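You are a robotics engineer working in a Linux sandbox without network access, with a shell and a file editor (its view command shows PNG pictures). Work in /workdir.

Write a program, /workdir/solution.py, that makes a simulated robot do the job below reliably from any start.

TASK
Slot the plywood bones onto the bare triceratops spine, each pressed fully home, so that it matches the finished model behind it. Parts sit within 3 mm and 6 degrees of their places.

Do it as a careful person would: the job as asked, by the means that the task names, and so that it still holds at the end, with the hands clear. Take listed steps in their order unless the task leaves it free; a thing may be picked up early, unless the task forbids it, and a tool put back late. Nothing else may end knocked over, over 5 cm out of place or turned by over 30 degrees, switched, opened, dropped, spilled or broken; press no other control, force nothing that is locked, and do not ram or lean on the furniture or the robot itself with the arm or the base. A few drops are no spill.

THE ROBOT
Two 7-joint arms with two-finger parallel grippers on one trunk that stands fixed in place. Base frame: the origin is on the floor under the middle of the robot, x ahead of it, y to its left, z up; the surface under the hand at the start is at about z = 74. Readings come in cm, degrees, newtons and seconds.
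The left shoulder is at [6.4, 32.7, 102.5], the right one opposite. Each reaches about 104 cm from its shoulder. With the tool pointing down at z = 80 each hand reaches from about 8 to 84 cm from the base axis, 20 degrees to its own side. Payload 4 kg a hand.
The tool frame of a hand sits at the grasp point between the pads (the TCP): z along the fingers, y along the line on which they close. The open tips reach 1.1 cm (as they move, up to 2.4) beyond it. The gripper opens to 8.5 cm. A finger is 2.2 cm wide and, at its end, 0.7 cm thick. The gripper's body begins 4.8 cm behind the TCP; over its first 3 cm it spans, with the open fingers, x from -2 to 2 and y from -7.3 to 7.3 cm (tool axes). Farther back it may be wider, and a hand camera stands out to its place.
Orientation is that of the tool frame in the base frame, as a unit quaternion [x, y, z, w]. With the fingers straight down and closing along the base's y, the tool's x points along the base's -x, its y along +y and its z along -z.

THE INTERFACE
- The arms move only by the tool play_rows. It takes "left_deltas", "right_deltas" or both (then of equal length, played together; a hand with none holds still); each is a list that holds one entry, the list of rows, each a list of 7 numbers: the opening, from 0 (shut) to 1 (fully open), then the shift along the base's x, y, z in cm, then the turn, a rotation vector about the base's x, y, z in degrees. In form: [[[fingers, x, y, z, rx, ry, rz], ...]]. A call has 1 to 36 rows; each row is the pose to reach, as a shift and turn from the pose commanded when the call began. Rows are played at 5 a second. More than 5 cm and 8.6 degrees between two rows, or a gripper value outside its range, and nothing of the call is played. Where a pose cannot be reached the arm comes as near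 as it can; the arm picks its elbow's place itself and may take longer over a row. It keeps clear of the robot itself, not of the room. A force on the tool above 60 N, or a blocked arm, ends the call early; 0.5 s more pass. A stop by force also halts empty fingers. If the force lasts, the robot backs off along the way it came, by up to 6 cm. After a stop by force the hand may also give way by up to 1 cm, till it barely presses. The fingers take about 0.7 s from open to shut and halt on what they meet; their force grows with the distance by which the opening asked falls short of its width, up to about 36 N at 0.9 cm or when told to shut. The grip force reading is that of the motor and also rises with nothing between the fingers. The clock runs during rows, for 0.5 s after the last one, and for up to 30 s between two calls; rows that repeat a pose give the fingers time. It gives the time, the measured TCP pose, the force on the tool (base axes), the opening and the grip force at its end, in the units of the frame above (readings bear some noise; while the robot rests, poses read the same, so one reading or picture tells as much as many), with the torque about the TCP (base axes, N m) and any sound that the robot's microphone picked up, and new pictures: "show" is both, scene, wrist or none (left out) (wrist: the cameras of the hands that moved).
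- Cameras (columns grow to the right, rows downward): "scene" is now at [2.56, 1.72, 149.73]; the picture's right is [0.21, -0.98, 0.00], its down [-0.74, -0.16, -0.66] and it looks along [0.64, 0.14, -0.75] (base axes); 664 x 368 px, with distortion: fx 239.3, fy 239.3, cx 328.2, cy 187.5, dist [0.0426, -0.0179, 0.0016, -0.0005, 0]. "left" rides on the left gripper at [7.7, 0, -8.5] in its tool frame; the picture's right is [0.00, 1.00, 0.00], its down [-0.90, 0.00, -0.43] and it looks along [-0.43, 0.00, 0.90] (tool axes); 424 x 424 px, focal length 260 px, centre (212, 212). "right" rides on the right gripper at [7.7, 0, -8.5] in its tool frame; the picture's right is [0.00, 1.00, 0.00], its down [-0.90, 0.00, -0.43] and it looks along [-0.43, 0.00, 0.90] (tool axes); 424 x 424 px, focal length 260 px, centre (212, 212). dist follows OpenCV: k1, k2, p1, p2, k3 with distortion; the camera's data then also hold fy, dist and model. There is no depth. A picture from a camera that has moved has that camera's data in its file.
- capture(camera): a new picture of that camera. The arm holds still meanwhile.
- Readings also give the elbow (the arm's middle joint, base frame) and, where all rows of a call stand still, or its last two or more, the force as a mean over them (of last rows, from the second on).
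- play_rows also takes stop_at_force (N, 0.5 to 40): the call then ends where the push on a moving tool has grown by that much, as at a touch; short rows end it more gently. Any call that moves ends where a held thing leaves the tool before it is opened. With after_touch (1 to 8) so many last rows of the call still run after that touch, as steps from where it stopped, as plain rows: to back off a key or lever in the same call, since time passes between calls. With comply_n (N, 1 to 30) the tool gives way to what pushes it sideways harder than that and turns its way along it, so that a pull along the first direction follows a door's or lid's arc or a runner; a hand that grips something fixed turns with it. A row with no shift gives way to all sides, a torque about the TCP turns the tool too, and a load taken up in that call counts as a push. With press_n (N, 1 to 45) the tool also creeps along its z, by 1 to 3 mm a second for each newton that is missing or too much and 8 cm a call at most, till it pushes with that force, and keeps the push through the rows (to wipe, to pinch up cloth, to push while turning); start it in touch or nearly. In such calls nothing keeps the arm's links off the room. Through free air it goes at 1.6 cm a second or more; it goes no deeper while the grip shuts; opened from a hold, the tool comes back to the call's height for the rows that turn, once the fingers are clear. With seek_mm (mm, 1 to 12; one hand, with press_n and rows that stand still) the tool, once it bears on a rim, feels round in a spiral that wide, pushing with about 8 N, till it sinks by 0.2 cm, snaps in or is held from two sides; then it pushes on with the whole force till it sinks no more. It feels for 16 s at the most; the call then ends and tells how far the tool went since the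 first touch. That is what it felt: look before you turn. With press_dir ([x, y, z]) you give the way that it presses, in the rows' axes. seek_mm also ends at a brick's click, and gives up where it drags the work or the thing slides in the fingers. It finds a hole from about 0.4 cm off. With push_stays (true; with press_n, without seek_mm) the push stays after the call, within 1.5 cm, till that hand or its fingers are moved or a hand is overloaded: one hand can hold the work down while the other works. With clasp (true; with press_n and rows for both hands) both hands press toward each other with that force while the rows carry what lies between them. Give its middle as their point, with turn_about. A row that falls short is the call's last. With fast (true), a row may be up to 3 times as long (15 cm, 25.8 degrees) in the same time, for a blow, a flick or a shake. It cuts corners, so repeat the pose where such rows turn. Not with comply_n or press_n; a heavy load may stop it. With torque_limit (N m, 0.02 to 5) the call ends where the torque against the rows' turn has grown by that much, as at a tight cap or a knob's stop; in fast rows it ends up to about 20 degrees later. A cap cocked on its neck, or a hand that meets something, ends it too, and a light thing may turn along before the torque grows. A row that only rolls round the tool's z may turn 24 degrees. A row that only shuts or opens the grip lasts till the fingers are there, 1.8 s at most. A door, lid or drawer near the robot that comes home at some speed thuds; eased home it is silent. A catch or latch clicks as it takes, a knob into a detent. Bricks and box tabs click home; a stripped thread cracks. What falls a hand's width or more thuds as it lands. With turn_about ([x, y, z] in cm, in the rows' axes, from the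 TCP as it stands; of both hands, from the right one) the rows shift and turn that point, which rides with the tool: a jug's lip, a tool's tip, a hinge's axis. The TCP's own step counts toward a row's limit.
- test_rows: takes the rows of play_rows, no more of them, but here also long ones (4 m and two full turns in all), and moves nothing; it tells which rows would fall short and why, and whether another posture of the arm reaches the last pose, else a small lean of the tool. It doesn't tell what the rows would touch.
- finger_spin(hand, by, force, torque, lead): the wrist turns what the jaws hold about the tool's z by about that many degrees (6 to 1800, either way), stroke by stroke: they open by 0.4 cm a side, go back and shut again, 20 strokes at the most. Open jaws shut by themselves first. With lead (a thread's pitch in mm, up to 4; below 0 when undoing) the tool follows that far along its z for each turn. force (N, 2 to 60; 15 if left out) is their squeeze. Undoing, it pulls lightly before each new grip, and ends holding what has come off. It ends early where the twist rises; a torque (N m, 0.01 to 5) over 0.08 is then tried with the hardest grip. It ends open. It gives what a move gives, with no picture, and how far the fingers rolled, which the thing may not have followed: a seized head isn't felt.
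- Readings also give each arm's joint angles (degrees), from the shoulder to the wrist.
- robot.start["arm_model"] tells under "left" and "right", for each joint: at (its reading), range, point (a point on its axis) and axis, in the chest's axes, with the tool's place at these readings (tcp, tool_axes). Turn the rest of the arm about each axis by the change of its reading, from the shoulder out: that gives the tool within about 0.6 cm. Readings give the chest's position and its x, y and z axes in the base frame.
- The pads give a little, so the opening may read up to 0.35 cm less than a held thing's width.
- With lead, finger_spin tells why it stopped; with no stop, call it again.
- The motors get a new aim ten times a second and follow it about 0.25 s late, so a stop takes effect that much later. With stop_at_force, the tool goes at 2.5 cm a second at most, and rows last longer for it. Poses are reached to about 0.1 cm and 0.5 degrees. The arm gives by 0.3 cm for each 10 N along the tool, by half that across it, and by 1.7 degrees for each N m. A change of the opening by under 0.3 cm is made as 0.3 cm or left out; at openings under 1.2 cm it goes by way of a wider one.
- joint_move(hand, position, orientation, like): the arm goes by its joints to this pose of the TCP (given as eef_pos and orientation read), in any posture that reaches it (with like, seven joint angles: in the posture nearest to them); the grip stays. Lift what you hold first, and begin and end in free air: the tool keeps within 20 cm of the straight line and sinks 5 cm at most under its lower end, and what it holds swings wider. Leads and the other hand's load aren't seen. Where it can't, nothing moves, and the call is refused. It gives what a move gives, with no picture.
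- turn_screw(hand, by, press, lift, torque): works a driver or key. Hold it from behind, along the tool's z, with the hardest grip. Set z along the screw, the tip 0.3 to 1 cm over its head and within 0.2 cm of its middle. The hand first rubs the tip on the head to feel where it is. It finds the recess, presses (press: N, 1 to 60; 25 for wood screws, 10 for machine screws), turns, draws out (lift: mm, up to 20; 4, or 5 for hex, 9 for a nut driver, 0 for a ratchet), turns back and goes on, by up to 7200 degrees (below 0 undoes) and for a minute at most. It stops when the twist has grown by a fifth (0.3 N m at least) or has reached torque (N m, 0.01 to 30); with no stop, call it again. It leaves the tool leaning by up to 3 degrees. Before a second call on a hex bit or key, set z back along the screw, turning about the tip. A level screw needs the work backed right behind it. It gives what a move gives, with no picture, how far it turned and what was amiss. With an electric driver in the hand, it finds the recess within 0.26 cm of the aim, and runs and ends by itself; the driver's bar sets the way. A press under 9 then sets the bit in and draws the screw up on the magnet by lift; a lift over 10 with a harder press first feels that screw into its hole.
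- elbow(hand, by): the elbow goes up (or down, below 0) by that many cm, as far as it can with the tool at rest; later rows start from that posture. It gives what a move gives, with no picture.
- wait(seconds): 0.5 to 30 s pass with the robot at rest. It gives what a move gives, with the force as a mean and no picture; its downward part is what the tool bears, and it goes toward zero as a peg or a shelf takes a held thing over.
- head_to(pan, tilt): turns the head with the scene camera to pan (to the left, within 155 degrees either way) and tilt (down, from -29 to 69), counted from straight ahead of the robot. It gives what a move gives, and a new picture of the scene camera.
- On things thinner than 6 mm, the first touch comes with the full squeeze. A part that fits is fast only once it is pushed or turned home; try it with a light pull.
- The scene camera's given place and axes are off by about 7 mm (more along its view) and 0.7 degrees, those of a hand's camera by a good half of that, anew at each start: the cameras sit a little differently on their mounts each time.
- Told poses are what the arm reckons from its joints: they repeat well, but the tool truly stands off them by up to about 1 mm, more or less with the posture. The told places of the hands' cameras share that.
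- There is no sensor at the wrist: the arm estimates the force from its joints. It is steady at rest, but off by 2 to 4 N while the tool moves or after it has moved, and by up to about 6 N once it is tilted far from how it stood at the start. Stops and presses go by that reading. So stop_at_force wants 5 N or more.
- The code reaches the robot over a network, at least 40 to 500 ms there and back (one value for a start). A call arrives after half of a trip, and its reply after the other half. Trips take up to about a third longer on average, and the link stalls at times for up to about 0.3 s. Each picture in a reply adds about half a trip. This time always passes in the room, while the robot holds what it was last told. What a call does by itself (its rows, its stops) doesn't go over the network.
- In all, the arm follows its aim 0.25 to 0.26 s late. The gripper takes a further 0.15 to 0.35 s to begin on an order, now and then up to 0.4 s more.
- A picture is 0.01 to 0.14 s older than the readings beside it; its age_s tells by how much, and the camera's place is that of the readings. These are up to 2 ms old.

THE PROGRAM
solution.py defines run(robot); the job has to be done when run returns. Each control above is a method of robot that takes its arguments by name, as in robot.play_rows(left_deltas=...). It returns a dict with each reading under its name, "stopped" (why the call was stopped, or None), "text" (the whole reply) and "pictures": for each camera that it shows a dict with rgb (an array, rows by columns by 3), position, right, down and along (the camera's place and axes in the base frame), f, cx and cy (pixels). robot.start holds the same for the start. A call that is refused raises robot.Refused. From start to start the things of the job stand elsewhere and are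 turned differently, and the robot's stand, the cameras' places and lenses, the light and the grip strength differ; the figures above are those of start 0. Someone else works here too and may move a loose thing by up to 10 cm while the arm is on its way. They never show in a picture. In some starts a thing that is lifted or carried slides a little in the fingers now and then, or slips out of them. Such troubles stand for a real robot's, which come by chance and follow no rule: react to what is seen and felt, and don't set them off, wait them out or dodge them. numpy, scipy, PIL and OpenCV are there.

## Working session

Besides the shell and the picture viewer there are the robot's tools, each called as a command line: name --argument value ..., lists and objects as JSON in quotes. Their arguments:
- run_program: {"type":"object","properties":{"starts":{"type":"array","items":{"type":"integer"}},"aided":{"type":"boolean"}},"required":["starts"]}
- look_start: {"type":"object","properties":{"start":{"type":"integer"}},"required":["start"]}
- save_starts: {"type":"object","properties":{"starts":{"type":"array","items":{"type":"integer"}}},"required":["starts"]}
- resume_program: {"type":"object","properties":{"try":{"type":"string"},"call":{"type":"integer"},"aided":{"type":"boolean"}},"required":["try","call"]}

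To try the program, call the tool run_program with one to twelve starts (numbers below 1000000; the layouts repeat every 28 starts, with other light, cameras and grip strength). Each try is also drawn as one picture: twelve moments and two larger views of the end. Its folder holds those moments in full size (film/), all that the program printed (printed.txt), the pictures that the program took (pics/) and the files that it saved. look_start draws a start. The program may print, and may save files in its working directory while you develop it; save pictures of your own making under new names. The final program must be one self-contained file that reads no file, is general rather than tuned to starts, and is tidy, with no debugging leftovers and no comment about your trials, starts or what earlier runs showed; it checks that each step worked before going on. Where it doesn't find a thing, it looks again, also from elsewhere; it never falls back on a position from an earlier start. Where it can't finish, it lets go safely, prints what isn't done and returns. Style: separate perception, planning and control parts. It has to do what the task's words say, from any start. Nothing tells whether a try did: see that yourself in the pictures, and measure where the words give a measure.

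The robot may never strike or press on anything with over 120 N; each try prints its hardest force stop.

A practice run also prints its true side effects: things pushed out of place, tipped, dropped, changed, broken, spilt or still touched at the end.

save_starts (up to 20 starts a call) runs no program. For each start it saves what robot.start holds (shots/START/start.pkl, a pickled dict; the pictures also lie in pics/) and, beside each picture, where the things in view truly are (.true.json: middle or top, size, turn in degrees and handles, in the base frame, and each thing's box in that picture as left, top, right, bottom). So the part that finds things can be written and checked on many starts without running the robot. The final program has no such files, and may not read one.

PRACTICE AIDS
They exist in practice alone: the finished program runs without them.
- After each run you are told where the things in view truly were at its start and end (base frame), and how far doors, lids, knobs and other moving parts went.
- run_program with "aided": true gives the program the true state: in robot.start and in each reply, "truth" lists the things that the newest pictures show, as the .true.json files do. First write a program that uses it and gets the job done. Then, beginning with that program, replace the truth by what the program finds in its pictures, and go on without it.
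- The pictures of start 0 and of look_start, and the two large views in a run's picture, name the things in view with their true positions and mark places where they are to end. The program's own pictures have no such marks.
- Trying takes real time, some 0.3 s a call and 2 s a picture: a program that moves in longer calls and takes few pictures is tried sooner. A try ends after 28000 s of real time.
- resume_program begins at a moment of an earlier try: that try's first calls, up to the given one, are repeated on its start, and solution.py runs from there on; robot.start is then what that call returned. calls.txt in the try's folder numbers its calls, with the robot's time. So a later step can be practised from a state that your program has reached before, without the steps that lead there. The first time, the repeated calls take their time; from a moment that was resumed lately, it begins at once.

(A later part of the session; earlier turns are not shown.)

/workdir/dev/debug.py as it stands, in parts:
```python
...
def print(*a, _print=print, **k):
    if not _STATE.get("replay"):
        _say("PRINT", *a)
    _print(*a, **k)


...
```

run_program --starts '[297,298,299,300,301,302,303,304,305,306,307,323]'

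```text
start 297: the program ran to its end; ended at 709 s after 278 calls; force stops 0; side effects: none; picture: runs/065_start297/film.png
truly, at the start (base frame, cm): dinosaur spine middle [51.6, -4.2, 80.8], turned -26.0 degrees; middle rib middle [54.2, 37.0, 78.1], turned -170.0 degrees; long rib middle [58.4, 38.5, 78.9], turned -170.0 degrees; short rib middle [49.8, 36.2, 77.4], turned -170.0 degrees; brown hip bone middle [60.1, 29.1, 77.3], turned -170.0 degrees; green hind leg middle [56.3, -32.3, 79.6], turned -120.0 degrees; green hind leg middle [52.2, -39.2, 79.6], turned -120.0 degrees; yellow shoulder bone middle [55.7, 28.4, 77.3], turned -170.0 degrees; blue foreleg middle [52.0, -29.8, 79.3], turned -120.0 degrees; blue foreleg middle [47.9, -36.7, 79.3], turned -120.0 degrees; orange frill middle [51.5, 27.1, 77.7], turned -170.0 degrees; leg holder middle [52.1, -34.5, 74.9], turned -120.0 degrees; bone holder middle [55.0, 32.3, 74.9], turned -80.0 degrees
truly, at the end (base frame, cm): dinosaur spine middle [51.7, -4.2, 80.8], turned -26.0 degrees; middle rib middle [48.5, -2.7, 85.4], turned 154.0 degrees; long rib middle [51.0, -3.9, 84.6], turned -26.0 degrees; short rib middle [53.5, -5.1, 85.8], turned 154.0 degrees; brown hip bone middle [45.9, -1.5, 86.1], turned 154.0 degrees; green hind leg middle [43.6, -4.3, 81.8], turned -26.0 degrees; green hind leg middle [46.7, 2.0, 81.8], turned -26.0 degrees; yellow shoulder bone middle [56.0, -6.3, 85.6], turned -26.0 degrees; blue foreleg middle [55.4, -9.9, 81.4], turned -26.0 degrees; blue foreleg middle [58.4, -3.6, 81.4], turned -26.0 degrees; orange frill middle [59.1, -7.8, 86.1], turned 154.0 degrees; leg holder middle [52.0, -34.4, 74.9], turned -120.0 degrees; bone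 holder middle [55.1, 32.3, 74.9], turned -80.0 degrees
shoulder bone: the piece slipped out of the left hand

start 298: the program ran to its end; ended at 625 s after 242 calls; force stops 0; side effects: none; picture: runs/065_start298/film.png
truly, at the start (base frame, cm): dinosaur spine middle [57.2, -15.2, 80.8], turned -155.0 degrees; middle rib middle [60.2, 17.8, 78.1], turned -153.0 degrees; long rib middle [63.8, 20.5, 78.9], turned -153.0 degrees; short rib middle [56.3, 15.8, 77.4], turned -153.0 degrees; brown hip bone middle [68.2, 12.0, 77.3], turned -153.0 degrees; green hind leg middle [64.7, -37.5, 79.6], turned -117.0 degrees; green hind leg middle [61.0, -44.6, 79.6], turned -117.0 degrees; yellow shoulder bone middle [64.3, 10.0, 77.3], turned -153.0 degrees; blue foreleg middle [60.2, -35.2, 79.3], turned -117.0 degrees; blue foreleg middle [56.6, -42.3, 79.3], turned -117.0 degrees; orange frill middle [60.6, 7.5, 77.7], turned -153.0 degrees; bone holder middle [62.4, 13.6, 74.9], turned -63.0 degrees; leg holder middle [60.6, -39.8, 74.9], turned -117.0 degrees
truly, at the end (base frame, cm): dinosaur spine middle [57.2, -15.2, 80.8], turned -155.0 degrees; middle rib middle [60.4, -13.7, 85.4], turned -155.0 degrees; long rib middle [57.9, -14.9, 84.6], turned -155.0 degrees; short rib middle [55.3, -16.1, 85.8], turned -155.0 degrees; brown hip bone middle [62.9, -12.5, 86.1], turned -155.0 degrees; green hind leg middle [62.2, -9.0, 81.8], turned -155.0 degrees; green hind leg middle [65.2, -15.3, 81.8], turned -155.0 degrees; yellow shoulder bone middle [52.8, -17.2, 85.6], turned -155.0 degrees; blue foreleg middle [50.5, -14.5, 81.4], turned -155.0 degrees; blue foreleg middle [53.4, -20.8, 81.4], turned -155.0 degrees; orange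 frill middle [49.7, -18.7, 86.1], turned -155.0 degrees; leg holder middle [60.6, -39.8, 74.9], turned -117.0 degrees

start 299: the program ran to its end; ended at 699 s after 268 calls; force stops 0; side effects: none; picture: runs/065_start299/film.png
truly, at the start (base frame, cm): dinosaur spine middle [68.0, -2.4, 80.8], turned -128.0 degrees; middle rib middle [69.8, 36.4, 78.1], turned 162.0 degrees; long rib middle [74.2, 35.7, 78.9], turned 162.0 degrees; short rib middle [65.6, 37.7, 77.4], turned 162.0 degrees; brown hip bone middle [71.3, 26.7, 77.3], turned 162.0 degrees; green hind leg middle [59.4, -26.7, 79.6], turned -91.0 degrees; green hind leg middle [59.3, -34.7, 79.6], turned -91.0 degrees; yellow shoulder bone middle [67.1, 28.0, 77.3], turned 162.0 degrees; blue foreleg middle [54.4, -26.6, 79.3], turned -91.0 degrees; blue foreleg middle [54.3, -34.6, 79.3], turned -91.0 degrees; orange frill middle [62.8, 28.9, 77.7], turned 162.0 degrees; leg holder middle [56.8, -30.6, 74.9], turned -91.0 degrees; bone holder middle [68.4, 31.8, 74.9], turned -108.0 degrees
truly, at the end (base frame, cm): dinosaur spine middle [68.0, -2.4, 80.8], turned -127.0 degrees; middle rib middle [70.2, 0.4, 85.4], turned 52.0 degrees; long rib middle [68.5, -1.9, 84.6], turned 52.0 degrees; short rib middle [66.8, -4.1, 85.8], turned 52.0 degrees; brown hip bone middle [71.9, 2.6, 86.1], turned 52.0 degrees; green hind leg middle [75.2, 1.1, 81.8], turned -128.0 degrees; green hind leg middle [69.6, 5.3, 81.9], turned -128.0 degrees; yellow shoulder bone middle [65.1, -6.3, 85.6], turned 52.0 degrees; blue foreleg middle [61.7, -4.9, 81.4], turned -127.0 degrees; blue foreleg middle [67.2, -9.2, 81.4], turned -128.0 degrees; orange frill middle [63.0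, -9.0, 86.1], turned 52.0 degrees; leg holder middle [56.8, -30.6, 74.9], turned -90.0 degrees

start 300: the program ran to its end; ended at 737 s after 262 calls; force stops 0; side effects: none; picture: runs/065_start300/film.png
truly, at the start (base frame, cm): dinosaur spine middle [65.3, 0.3, 80.8], turned -102.0 degrees; middle rib middle [60.4, 37.3, 78.1], turned 154.0 degrees; long rib middle [64.7, 36.0, 78.9], turned 154.0 degrees; short rib middle [56.4, 39.2, 77.4], turned 154.0 degrees; brown hip bone middle [60.5, 27.4, 77.3], turned 154.0 degrees; green hind leg middle [76.2, -30.7, 79.6], turned -108.0 degrees; green hind leg middle [73.7, -38.3, 79.6], turned -108.0 degrees; yellow shoulder bone middle [56.6, 29.3, 77.3], turned 154.0 degrees; blue foreleg middle [71.5, -29.1, 79.3], turned -108.0 degrees; blue foreleg middle [68.9, -36.7, 79.3], turned -108.0 degrees; orange frill middle [52.4, 30.8, 77.7], turned 154.0 degrees; leg holder middle [72.6, -33.7, 74.9], turned -108.0 degrees; bone holder middle [58.3, 32.9, 74.9], turned -116.0 degrees
truly, at the end (base frame, cm): dinosaur spine middle [65.3, 0.3, 80.8], turned -102.0 degrees; middle rib middle [66.0, 3.8, 85.4], turned 77.0 degrees; long rib middle [65.4, 1.1, 84.6], turned 78.0 degrees; short rib middle [64.8, -1.7, 85.8], turned 78.0 degrees; brown hip bone middle [66.6, 6.5, 86.1], turned 78.0 degrees; green hind leg middle [63.4, 8.1, 81.8], turned -102.0 degrees; green hind leg middle [70.2, 6.6, 81.8], turned -102.0 degrees; yellow shoulder bone middle [64.2, -4.4, 85.6], turned 78.0 degrees; blue foreleg middle [60.6, -4.6, 81.4], turned -102.0 degrees; blue foreleg middle [67.4, -6.1, 81.4], turned -102.0 degrees; orange frill middle [63.5, -7.7, 86.1], turned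 78.0 degrees; bone holder middle [58.3, 33.0, 74.9], turned -116.0 degrees

start 301: the program ran to its end; ended at 657 s after 247 calls; force stops 0; side effects: none; picture: runs/065_start301/film.png
truly, at the start (base frame, cm): dinosaur spine middle [62.6, -4.7, 80.8], turned 99.0 degrees; middle rib middle [72.2, 29.7, 78.1], turned 180.0 degrees; long rib middle [76.6, 30.4, 78.9], turned 180.0 degrees; short rib middle [67.8, 29.7, 77.4], turned 180.0 degrees; brown hip bone middle [76.5, 20.9, 77.3], turned 180.0 degrees; green hind leg middle [66.7, -30.8, 79.6], turned -114.0 degrees; green hind leg middle [63.4, -38.1, 79.6], turned -114.0 degrees; yellow shoulder bone middle [72.1, 20.9, 77.3], turned 180.0 degrees; blue foreleg middle [62.1, -28.7, 79.3], turned -114.0 degrees; blue foreleg middle [58.9, -36.1, 79.3], turned -114.0 degrees; orange frill middle [67.7, 20.4, 77.7], turned 180.0 degrees; bone holder middle [72.1, 24.9, 74.9], turned -90.0 degrees; leg holder middle [62.8, -33.4, 74.9], turned -114.0 degrees
truly, at the end (base frame, cm): dinosaur spine middle [62.6, -4.7, 80.8], turned 99.0 degrees; middle rib middle [63.2, -8.2, 85.4], turned -81.0 degrees; long rib middle [62.7, -5.4, 84.6], turned -81.0 degrees; short rib middle [62.3, -2.6, 85.8], turned -81.0 degrees; brown hip bone middle [63.6, -10.9, 86.1], turned -81.0 degrees; green hind leg middle [67.2, -11.2, 81.8], turned 99.0 degrees; green hind leg middle [60.3, -12.3, 81.8], turned 99.0 degrees; yellow shoulder bone middle [61.9, 0.1, 85.6], turned -81.0 degrees; blue foreleg middle [65.2, 1.6, 81.4], turned 99.0 degrees; blue foreleg middle [58.3, 0.5, 81.4], turned 99.0 degrees; orange frill middle [61.3, 3.5, 86.1], turned -81.0 degrees; leg holder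 middle [62.7, -33.4, 74.9], turned -114.0 degrees

start 302: the program ran to its end; ended at 782 s after 269 calls; force stops 0; side effects: none; picture: runs/065_start302/film.png
truly, at the start (base frame, cm): dinosaur spine middle [51.9, 10.3, 80.8], turned -123.0 degrees; middle rib middle [53.1, 45.7, 78.1], turned 155.0 degrees; long rib middle [57.3, 44.5, 78.9], turned 155.0 degrees; short rib middle [49.1, 47.6, 77.4], turned 155.0 degrees; brown hip bone middle [53.3, 35.9, 77.3], turned 155.0 degrees; green hind leg middle [60.4, -21.9, 79.6], turned -124.0 degrees; green hind leg middle [55.9, -28.5, 79.6], turned -124.0 degrees; yellow shoulder bone middle [49.3, 37.8, 77.3], turned 155.0 degrees; blue foreleg middle [56.3, -19.0, 79.3], turned -124.0 degrees; blue foreleg middle [51.8, -25.7, 79.3], turned -124.0 degrees; orange frill middle [45.1, 39.2, 77.7], turned 155.0 degrees; bone holder middle [51.0, 41.4, 74.9], turned -115.0 degrees; leg holder middle [56.1, -23.7, 74.9], turned -124.0 degrees
truly, at the end (base frame, cm): dinosaur spine middle [51.9, 10.3, 80.8], turned -123.0 degrees; middle rib middle [53.8, 13.3, 85.4], turned 57.0 degrees; long rib middle [52.3, 10.9, 84.6], turned 57.0 degrees; short rib middle [50.8, 8.5, 85.8], turned -122.0 degrees; brown hip bone middle [55.3, 15.6, 86.1], turned 57.0 degrees; green hind leg middle [52.8, 18.2, 81.8], turned -122.0 degrees; green hind leg middle [58.7, 14.4, 81.8], turned -123.0 degrees; yellow shoulder bone middle [49.3, 6.2, 85.6], turned 57.0 degrees; blue foreleg middle [45.8, 7.3, 81.4], turned -123.0 degrees; blue foreleg middle [51.7, 3.5, 81.4], turned -123.0 degrees; orange frill middle [47.4, 3.3, 86.1], turned 57.0 degrees; bone holder middle [51.0, 41.4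, 74.9], turned -115.0 degrees
short rib: the piece slipped out of the left hand

start 303: the program ran to its end; ended at 693 s after 259 calls; force stops 0; side effects: none; picture: runs/065_start303/film.png
truly, at the start (base frame, cm): dinosaur spine middle [69.1, 0.8, 80.8], turned 82.0 degrees; middle rib middle [74.9, 39.6, 78.1], turned 149.0 degrees; long rib middle [79.0, 37.9, 78.9], turned 149.0 degrees; short rib middle [71.1, 41.9, 77.4], turned 149.0 degrees; brown hip bone middle [74.1, 29.8, 77.3], turned 149.0 degrees; green hind leg middle [74.8, -28.3, 79.6], turned -111.0 degrees; green hind leg middle [71.9, -35.8, 79.6], turned -111.0 degrees; yellow shoulder bone middle [70.3, 32.1, 77.3], turned 149.0 degrees; blue foreleg middle [70.2, -26.5, 79.3], turned -111.0 degrees; blue foreleg middle [67.2, -33.9, 79.3], turned -111.0 degrees; orange frill middle [66.3, 33.9, 77.7], turned 149.0 degrees; leg holder middle [71.0, -31.1, 74.9], turned -111.0 degrees; bone holder middle [72.4, 35.5, 74.9], turned -121.0 degrees
truly, at the end (base frame, cm): dinosaur spine middle [65.3, -1.0, 80.8], turned 62.0 degrees; middle rib middle [63.6, -4.1, 85.4], turned 62.0 degrees; long rib middle [64.9, -1.6, 84.6], turned 62.0 degrees; short rib middle [66.2, 0.8, 85.8], turned 62.0 degrees; brown hip bone middle [62.3, -6.5, 86.1], turned 62.0 degrees; green hind leg middle [64.9, -9.0, 81.8], turned 62.0 degrees; green hind leg middle [58.8, -5.6, 81.8], turned 62.0 degrees; yellow shoulder bone middle [67.6, 3.3, 85.6], turned 62.0 degrees; blue foreleg middle [71.1, 2.5, 81.4], turned 62.0 degrees; blue foreleg middle [64.9, 5.8, 81.4], turned 62.0 degrees; orange frill middle [69.2, 6.3, 86.1], turned 62.0 degrees

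start 304: the program ran to its end; ended at 636 s after 255 calls; force stops 0; side effects: none; picture: runs/065_start304/film.png
truly, at the start (base frame, cm): dinosaur spine middle [61.1, -3.7, 80.8], turned 143.0 degrees; middle rib middle [52.5, 28.3, 78.1], turned -147.0 degrees; long rib middle [55.8, 31.3, 78.9], turned -147.0 degrees; short rib middle [48.8, 25.9, 77.4], turned -147.0 degrees; brown hip bone middle [61.0, 23.3, 77.3], turned -147.0 degrees; green hind leg middle [59.2, -29.1, 79.6], turned -114.0 degrees; green hind leg middle [55.9, -36.4, 79.6], turned -114.0 degrees; yellow shoulder bone middle [57.2, 20.9, 77.3], turned -147.0 degrees; blue foreleg middle [54.6, -27.1, 79.3], turned -114.0 degrees; blue foreleg middle [51.3, -34.4, 79.3], turned -114.0 degrees; orange frill middle [53.8, 18.1, 77.7], turned -147.0 degrees; leg holder middle [55.2, -31.7, 74.9], turned -114.0 degrees; bone holder middle [55.1, 24.3, 74.9], turned -57.0 degrees
truly, at the end (base frame, cm): dinosaur spine middle [57.8, -1.7, 80.8], turned 143.0 degrees; middle rib middle [60.7, -3.9, 85.4], turned 143.0 degrees; long rib middle [58.4, -2.2, 84.6], turned 143.0 degrees; short rib middle [56.2, -0.5, 85.8], turned 143.0 degrees; brown hip bone middle [62.9, -5.6, 86.1], turned 143.0 degrees; green hind leg middle [65.7, -3.3, 81.8], turned 143.0 degrees; green hind leg middle [61.5, -8.9, 81.8], turned 143.0 degrees; yellow shoulder bone middle [54.0, 1.2, 85.6], turned 143.0 degrees; blue foreleg middle [55.3, 4.6, 81.4], turned 143.0 degrees; blue foreleg middle [51.1, -1.0, 81.4], turned 143.0 degrees; orange frill middle [51.2, 3.3, 86.1], turned 143.0 degrees; leg holder middle [55.2, -31.7, 74.9], turned -114.0 degrees

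start 305: the program ran to its end; ended at 602 s after 238 calls; force stops 0; side effects: none; picture: runs/065_start305/film.png
truly, at the start (base frame, cm): dinosaur spine middle [48.3, -6.2, 80.8], turned 174.0 degrees; middle rib middle [57.1, 23.1, 78.1], turned -161.0 degrees; long rib middle [61.0, 25.1, 78.9], turned -161.0 degrees; short rib middle [52.9, 21.6, 77.4], turned -161.0 degrees; brown hip bone middle [64.1, 16.1, 77.3], turned -161.0 degrees; green hind leg middle [56.7, -32.4, 79.6], turned -90.0 degrees; green hind leg middle [56.8, -40.4, 79.6], turned -90.0 degrees; yellow shoulder bone middle [59.9, 14.7, 77.3], turned -161.0 degrees; blue foreleg middle [51.7, -32.5, 79.3], turned -90.0 degrees; blue foreleg middle [51.8, -40.5, 79.3], turned -90.0 degrees; orange frill middle [55.9, 12.8, 77.7], turned -161.0 degrees; leg holder middle [54.3, -36.4, 74.9], turned -90.0 degrees; bone holder middle [58.6, 18.5, 74.9], turned -71.0 degrees
truly, at the end (base frame, cm): dinosaur spine middle [48.3, -6.2, 80.8], turned 174.0 degrees; middle rib middle [51.9, -6.6, 85.4], turned 174.0 degrees; long rib middle [49.1, -6.3, 84.6], turned 174.0 degrees; short rib middle [46.3, -6.0, 85.8], turned 174.0 degrees; brown hip bone middle [54.6, -6.9, 86.1], turned 174.0 degrees; green hind leg middle [55.2, -10.4, 81.8], turned 174.0 degrees; green hind leg middle [55.8, -3.5, 81.8], turned 174.0 degrees; yellow shoulder bone middle [43.5, -5.7, 85.6], turned 174.0 degrees; blue foreleg middle [42.2, -9.1, 81.4], turned 174.0 degrees; blue foreleg middle [42.9, -2.1, 81.4], turned 174.0 degrees; orange frill middle [40.1, -5.3, 86.1], turned 174.0 degrees; leg holder middle [54.3, -36.4, 74.9], turned -90.0 degrees

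start 306: the program ran to its end; ended at 713 s after 274 calls; force stops 0; side effects: none; picture: runs/065_start306/film.png
truly, at the start (base frame, cm): dinosaur spine middle [69.4, 3.7, 80.8], turned -153.0 degrees; middle rib middle [50.3, 35.9, 78.1], turned -143.0 degrees; long rib middle [53.4, 39.1, 78.9], turned -143.0 degrees; short rib middle [46.8, 33.2, 77.4], turned -143.0 degrees; brown hip bone middle [59.1, 31.4, 77.3], turned -143.0 degrees; green hind leg middle [63.6, -22.5, 79.6], turned -59.0 degrees; green hind leg middle [67.7, -29.3, 79.6], turned -59.0 degrees; yellow shoulder bone middle [55.6, 28.8, 77.3], turned -143.0 degrees; blue foreleg middle [59.3, -25.0, 79.3], turned -59.0 degrees; blue foreleg middle [63.4, -31.9, 79.3], turned -59.0 degrees; orange frill middle [52.4, 25.8, 77.7], turned -143.0 degrees; bone holder middle [53.2, 32.0, 74.9], turned -53.0 degrees; leg holder middle [63.5, -27.2, 74.9], turned -59.0 degrees
truly, at the end (base frame, cm): dinosaur spine middle [66.2, 2.1, 80.8], turned -153.0 degrees; middle rib middle [69.3, 3.7, 85.4], turned -152.0 degrees; long rib middle [66.8, 2.4, 84.6], turned -153.0 degrees; short rib middle [64.4, 1.1, 85.8], turned -152.0 degrees; brown hip bone middle [71.8, 5.0, 86.1], turned -152.0 degrees; green hind leg middle [74.2, 2.3, 81.8], turned -152.0 degrees; green hind leg middle [71.0, 8.5, 81.8], turned -152.0 degrees; yellow shoulder bone middle [61.9, -0.1, 85.6], turned -153.0 degrees; blue foreleg middle [62.6, -3.7, 81.4], turned -152.0 degrees; blue foreleg middle [59.4, 2.5, 81.4], turned -153.0 degrees; orange frill middle [58.9, -1.7, 86.1], turned -153.0 degrees; bone holder middle [53.2, 32.1, 74.9], turned -53.0 degrees

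start 307: the program ran to its end; ended at 942 s after 326 calls; force stops 0; side effects: none; picture: runs/065_start307/film.png
truly, at the start (base frame, cm): dinosaur spine middle [68.5, 3.4, 80.8], turned 35.0 degrees; middle rib middle [67.1, 42.8, 78.1], turned -152.0 degrees; long rib middle [70.7, 45.5, 78.9], turned -152.0 degrees; short rib middle [63.2, 40.7, 77.4], turned -152.0 degrees; brown hip bone middle [75.1, 37.1, 77.3], turned -152.0 degrees; green hind leg middle [68.5, -25.9, 79.6], turned -93.0 degrees; green hind leg middle [68.1, -33.9, 79.6], turned -93.0 degrees; yellow shoulder bone middle [71.2, 35.0, 77.3], turned -152.0 degrees; blue foreleg middle [63.5, -25.7, 79.3], turned -93.0 degrees; blue foreleg middle [63.1, -33.7, 79.3], turned -93.0 degrees; orange frill middle [67.6, 32.5, 77.7], turned -152.0 degrees; leg holder middle [65.8, -29.8, 74.9], turned -93.0 degrees; bone holder middle [69.4, 38.6, 74.9], turned -62.0 degrees
truly, at the end (base frame, cm): dinosaur spine middle [65.3, 1.8, 80.8], turned 35.0 degrees; middle rib middle [62.4, -0.2, 85.4], turned -145.0 degrees; long rib middle [64.7, 1.4, 84.6], turned -145.0 degrees; short rib middle [67.0, 3.0, 85.8], turned -145.0 degrees; brown hip bone middle [60.1, -1.8, 86.1], turned 35.0 degrees; green hind leg middle [61.4, -5.2, 81.8], turned 35.0 degrees; green hind leg middle [57.4, 0.5, 81.8], turned 35.0 degrees; yellow shoulder bone middle [69.3, 4.6, 85.6], turned 35.0 degrees; blue foreleg middle [72.1, 2.3, 81.4], turned 35.0 degrees; blue foreleg middle [68.1, 8.0, 81.4], turned 35.0 degrees; orange frill middle [72.1, 6.6, 86.1], turned -145.0 degrees
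hip bone: the piece slipped out of the left hand
shoulder bone: the grasp does not suit its seat
foreleg: the grasp does not suit its seat

start 323: the program ran to its end; ended at 671 s after 246 calls; force stops 0; side effects: none; picture: runs/065_start323/film.png
truly, at the start (base frame, cm): dinosaur spine middle [61.6, -7.6, 80.8], turned -76.0 degrees; middle rib middle [59.0, 29.4, 78.1], turned -178.0 degrees; long rib middle [63.3, 30.3, 78.9], turned -178.0 degrees; short rib middle [54.6, 29.2, 77.4], turned -178.0 degrees; brown hip bone middle [63.7, 20.8, 77.3], turned -178.0 degrees; green hind leg middle [68.8, -32.7, 79.6], turned -91.0 degrees; green hind leg middle [68.7, -40.7, 79.6], turned -91.0 degrees; yellow shoulder bone middle [59.3, 20.6, 77.3], turned -178.0 degrees; blue foreleg middle [63.8, -32.7, 79.3], turned -91.0 degrees; blue foreleg middle [63.7, -40.7, 79.3], turned -91.0 degrees; orange frill middle [55.0, 19.9, 77.7], turned -178.0 degrees; bone holder middle [59.2, 24.6, 74.9], turned -88.0 degrees; leg holder middle [66.3, -36.7, 74.9], turned -91.0 degrees
truly, at the end (base frame, cm): dinosaur spine middle [61.6, -7.6, 80.8], turned -76.0 degrees; middle rib middle [60.7, -4.2, 85.4], turned -76.0 degrees; long rib middle [61.4, -6.9, 84.6], turned -75.0 degrees; short rib middle [62.1, -9.6, 85.8], turned -75.0 degrees; brown hip bone middle [60.0, -1.5, 86.1], turned -76.0 degrees; green hind leg middle [63.2, 0.2, 81.8], turned -76.0 degrees; green hind leg middle [56.4, -1.5, 81.8], turned -76.0 degrees; yellow shoulder bone middle [62.8, -12.3, 85.6], turned -75.0 degrees; blue foreleg middle [59.7, -14.1, 81.4], turned -76.0 degrees; blue foreleg middle [66.5, -12.4, 81.4], turned -76.0 degrees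; orange frill middle [63.7, -15.6, 86.1], turned 104.0 degrees
```

```bash
cd /workdir; cmp solution.py final_run065.py && echo same; cat dev/check.py; head -2 dev/end060.txt
cat > dev/end065.txt <<'E'
297: 51.7 -4.2 80.8 -26; 48.5 -2.7 85.4 154; 51.0 -3.9 84.6 -26; 53.5 -5.1 85.8 154; 45.9 -1.5 86.1 154; 43.6 -4.3 81.8 -26; 46.7 2.0 81.8 -26; 56.0 -6.3 85.6 -26; 55.4 -9.9 81.4 -26; 58.4 -3.6 81.4 -26; 59.1 -7.8 86.1 154
298: 57.2 -15.2 80.8 -155; 60.4 -13.7 85.4 -155; 57.9 -14.9 84.6 -155; 55.3 -16.1 85.8 -155; 62.9 -12.5 86.1 -155; 62.2 -9.0 81.8 -155; 65.2 -15.3 81.8 -155; 52.8 -17.2 85.6 -155; 50.5 -14.5 81.4 -155; 53.4 -20.8 81.4 -155; 49.7 -18.7 86.1 -155
299: 68.0 -2.4 80.8 -127; 70.2 0.4 85.4 52; 68.5 -1.9 84.6 52; 66.8 -4.1 85.8 52; 71.9 2.6 86.1 52; 75.2 1.1 81.8 -128; 69.6 5.3 81.9 -128; 65.1 -6.3 85.6 52; 61.7 -4.9 81.4 -127; 67.2 -9.2 81.4 -128; 63.0 -9.0 86.1 52
300: 65.3 0.3 80.8 -102; 66.0 3.8 85.4 77; 65.4 1.1 84.6 78; 64.8 -1.7 85.8 78; 66.6 6.5 86.1 78; 63.4 8.1 81.8 -102; 70.2 6.6 81.8 -102; 64.2 -4.4 85.6 78; 60.6 -4.6 81.4 -102; 67.4 -6.1 81.4 -102; 63.5 -7.7 86.1 78
301: 62.6 -4.7 80.8 99; 63.2 -8.2 85.4 -81; 62.7 -5.4 84.6 -81; 62.3 -2.6 85.8 -81; 63.6 -10.9 86.1 -81; 67.2 -11.2 81.8 99; 60.3 -12.3 81.8 99; 61.9 0.1 85.6 -81; 65.2 1.6 81.4 99; 58.3 0.5 81.4 99; 61.3 3.5 86.1 -81
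302: 51.9 10.3 80.8 -123; 53.8 13.3 85.4 57; 52.3 10.9 84.6 57; 50.8 8.5 85.8 -122; 55.3 15.6 86.1 57; 52.8 18.2 81.8 -122; 58.7 14.4 81.8 -123; 49.3 6.2 85.6 57; 45.8 7.3 81.4 -123; 51.7 3.5 81.4 -123; 47.4 3.3 86.1 57
303: 65.3 -1.0 80.8 62; 63.6 -4.1 85.4 62; 64.9 -1.6 84.6 62; 66.2 0.8 85.8 62; 62.3 -6.5 86.1 62; 64.9 -9.0 81.8 62; 58.8 -5.6 81.8 62; 67.6 3.3 85.6 62; 71.1 2.5 81.4 62; 64.9 5.8 81.4 62; 69.2 6.3 86.1 62
304: 57.8 -1.7 80.8 143; 60.7 -3.9 85.4 143; 58.4 -2.2 84.6 143; 56.2 -0.5 85.8 143; 62.9 -5.6 86.1 143; 65.7 -3.3 81.8 143; 61.5 -8.9 81.8 143; 54.0 1.2 85.6 143; 55.3 4.6 81.4 143; 51.1 -1.0 81.4 143; 51.2 3.3 86.1 143
305: 48.3 -6.2 80.8 174; 51.9 -6.6 85.4 174; 49.1 -6.3 84.6 174; 46.3 -6.0 85.8 174; 54.6 -6.9 86.1 174; 55.2 -10.4 81.8 174; 55.8 -3.5 81.8 174; 43.5 -5.7 85.6 174; 42.2 -9.1 81.4 174; 42.9 -2.1 81.4 174; 40.1 -5.3 86.1 174
306: 66.2 2.1 80.8 -153; 69.3 3.7 85.4 -152; 66.8 2.4 84.6 -153; 64.4 1.1 85.8 -152; 71.8 5.0 86.1 -152; 74.2 2.3 81.8 -152; 71.0 8.5 81.8 -152; 61.9 -0.1 85.6 -153; 62.6 -3.7 81.4 -152; 59.4 2.5 81.4 -153; 58.9 -1.7 86.1 -153
307: 65.3 1.8 80.8 35; 62.4 -0.2 85.4 -145; 64.7 1.4 84.6 -145; 67.0 3.0 85.8 -145; 60.1 -1.8 86.1 35; 61.4 -5.2 81.8 35; 57.4 0.5 81.8 35; 69.3 4.6 85.6 35; 72.1 2.3 81.4 35; 68.1 8.0 81.4 35; 72.1 6.6 86.1 -145
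323: 61.6 -7.6 80.8 -76; 60.7 -4.2 85.4 -76; 61.4 -6.9 84.6 -75; 62.1 -9.6 85.8 -75; 60.0 -1.5 86.1 -76; 63.2 0.2 81.8 -76; 56.4 -1.5 81.8 -76; 62.8 -12.3 85.6 -75; 59.7 -14.1 81.4 -76; 66.5 -12.4 81.4 -76; 63.7 -15.6 86.1 104
E
python3 dev/check.py dev/end065.txt; ls runs/065_start297 runs/065_start297/film; cat runs/065_*/printed.txt
```

```text
same
"""End poses as told after each run: spine, mid, long, short, hip, hind, hind, shoulder, fore, fore, frill (x y z yaw)."""
import sys, numpy as np
WANT = {  # in the spine's frame (x from its middle, |y|, z)
 'mid':(-3.555,0,85.4),'long':(-0.755,0,84.6),'short':(2.045,0,85.8),'hip':(-6.355,0,86.1),'hind':(-7.26,3.5,81.8),
 'shoulder':(4.845,0,85.6),'fore':(5.775,3.5,81.4),'frill':(8.245,0,86.1)}
NAMES=['mid','long','short','hip','hind','hind','shoulder','fore','fore','frill']
for line in open(sys.argv[1]):
    start,rest=line.split(':'); v=np.array(rest.replace(';',' ').split(),float).reshape(11,4)
    a=np.radians(v[0,3]); R=np.array([[np.cos(a),np.sin(a)],[-np.sin(a),np.cos(a)]])
    errs,angs,sides=[],[],{}
    for n,p in zip(NAMES,v[1:]):
        xy=R@(p[:2]-v[0,:2]); w=WANT[n]
        errs.append(np.linalg.norm([xy[0]-w[0],abs(xy[1])-w[1],p[2]-w[2]]))
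        per=360 if n in('hind','fore') else 180
        angs.append(abs((p[3]-v[0,3]+per/2)%per-per/2)); sides.setdefault(n,[]).append(np.sign(xy[1]))
    print(start,'worst %.1f mm (%s), %d deg'%(10*max(errs),NAMES[int(np.argmax(errs))],max(angs)),'legs on both sides',sum(sides['hind'])==0==sum(sides['fore']))
269: 51.7 -4.2 80.8 -26; 48.5 -2.7 85.4 154; 51.0 -3.9 84.6 -25; 53.5 -5.1 85.8 154; 45.9 -1.5 86.1 154; 43.6 -4.3 81.8 -26; 46.7 2.0 81.8 -26; 56.0 -6.3 85.6 155; 55.4 -9.9 81.4 -25; 58.4 -3.6 81.4 -25; 59.1 -7.8 86.1 154
270: 57.2 -15.2 80.8 -155; 60.4 -13.7 85.4 -155; 57.9 -14.8 84.6 -155; 55.3 -16.0 85.8 -155; 62.9 -12.5 86.1 -155; 62.2 -9.0 81.8 -155; 65.2 -15.3 81.8 -155; 52.8 -17.2 85.6 -155; 50.4 -14.5 81.4 -155; 53.4 -20.8 81.4 -155; 49.7 -18.7 86.1 -155
297 worst 1.4 mm (hind), 0 deg legs on both sides True
298 worst 1.1 mm (hind), 0 deg legs on both sides True
299 worst 2.3 mm (hind), 1 deg legs on both sides True
300 worst 1.3 mm (fore), 1 deg legs on both sides True
301 worst 1.2 mm (hind), 0 deg legs on both sides True
302 worst 1.5 mm (hind), 1 deg legs on both sides True
303 worst 1.7 mm (hind), 0 deg legs on both sides True
304 worst 0.9 mm (mid), 0 deg legs on both sides True
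305 worst 0.9 mm (hind), 0 deg legs on both sides True
306 worst 1.2 mm (fore), 1 deg legs on both sides True
307 worst 0.8 mm (frill), 0 deg legs on both sides True
323 worst 1.2 mm (fore), 1 deg legs on both sides True
runs/065_start297:
calls.txt
film
film.png
pics
printed.txt
solution.py

runs/065_start297/film:
00_0s.png
01_28s.png
02_59s.png
03_102s.png
04_141s.png
05_182s.png
06_236s.png
07_300s.png
08_373s.png
09_461s.png
10_576s.png
11_709s.png
shoulder bone: the piece slipped out of the left hand
short rib: the piece slipped out of the left hand
hip bone: the piece slipped out of the left hand
shoulder bone: the grasp does not suit its seat
foreleg: the grasp does not suit its seat
```

```bash
cd /workdir; python3 - <<'E'
import cv2,glob,numpy as np
ims=[];ends=[]
for d in sorted(glob.glob('runs/065_*')):
    f=sorted(glob.glob(d+'/film/*.png')); a,b=cv2.imread(f[1],0),cv2.imread(f[-1],0)
    o=np.dstack([b,b,a]); cv2.putText(o,d[-3:],(5,22),0,0.7,(0,255,255),2); ims.append(o)
print(ims[0].shape)
cv2.imwrite('v/o.png',np.vstack([np.hstack(ims[i:i+3]) for i in range(0,12,3)]))
E
```

```text
(400, 640, 3)
```

View /workdir/v/o.png

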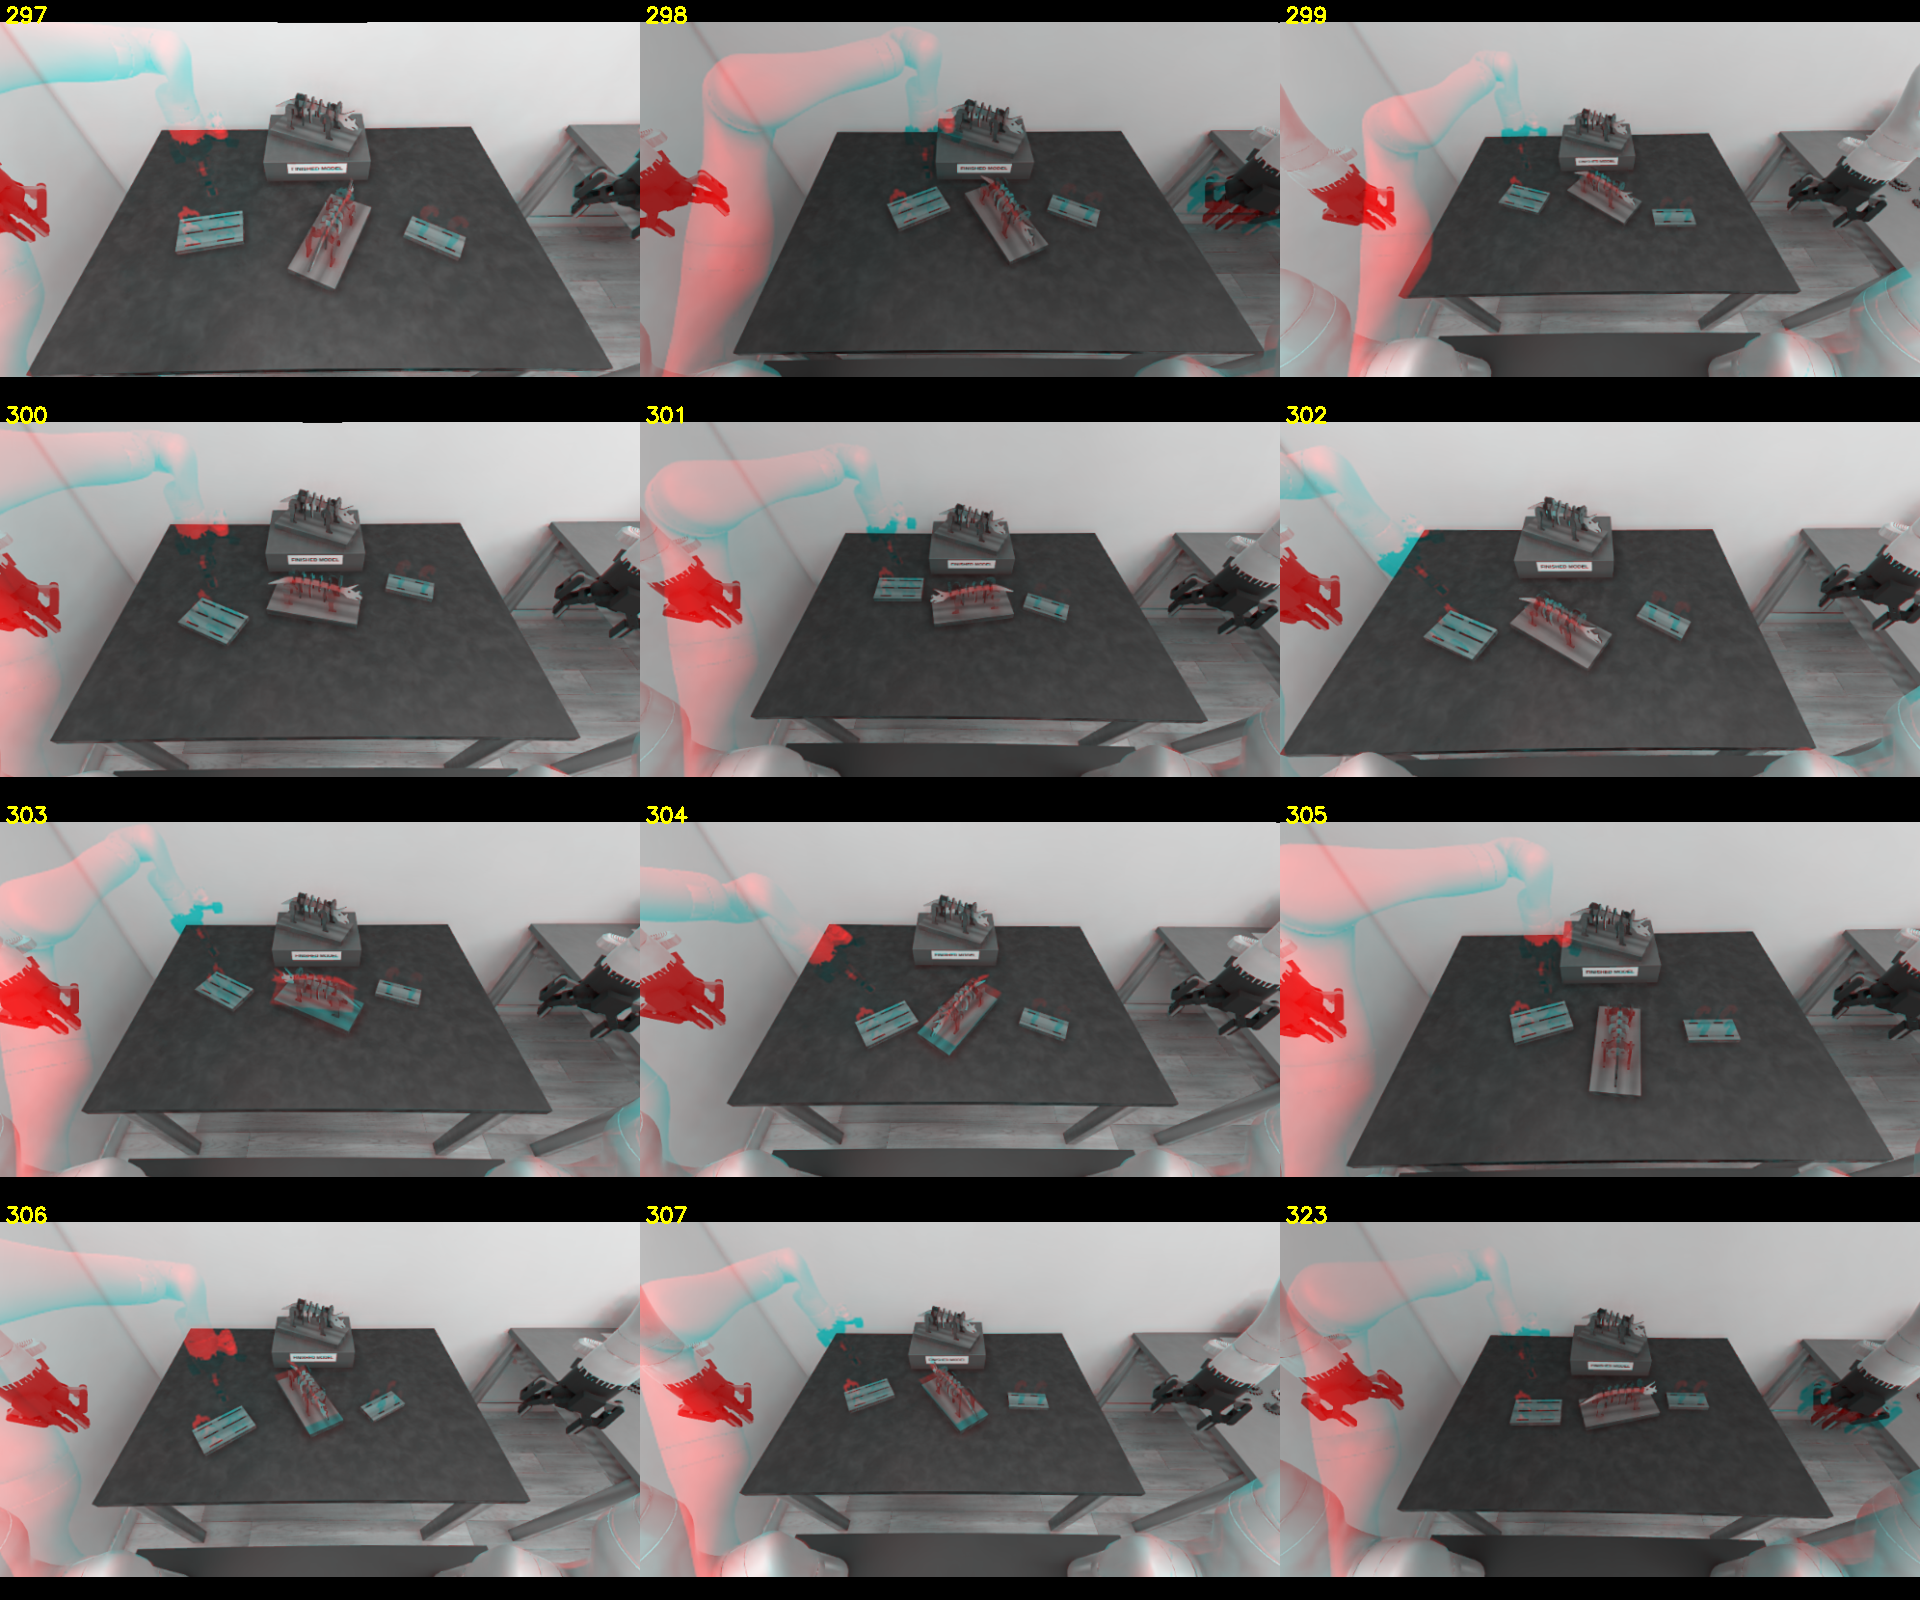

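View /workdir/runs/065_start307/film.png

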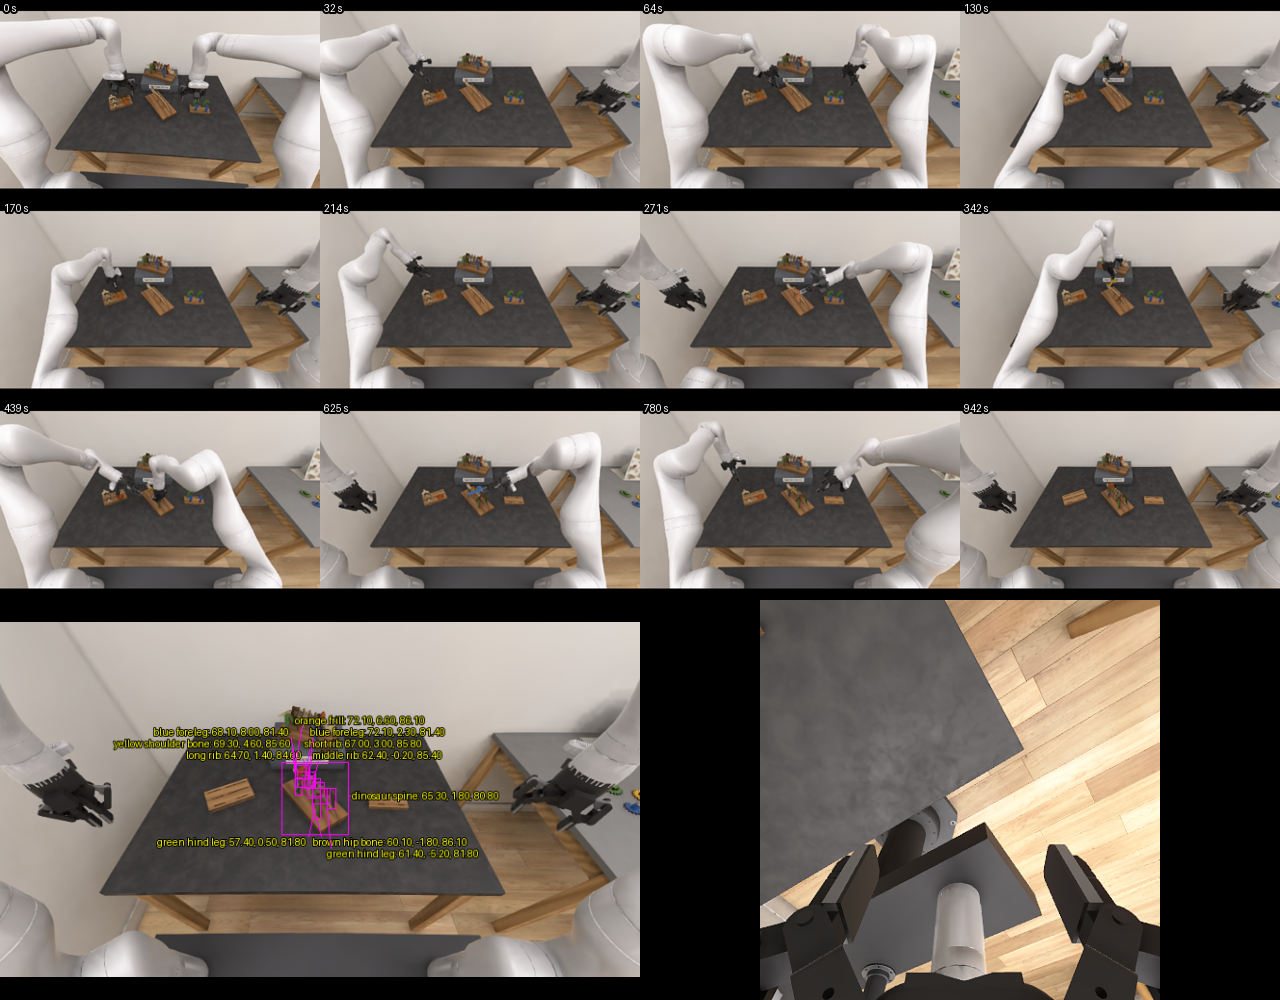

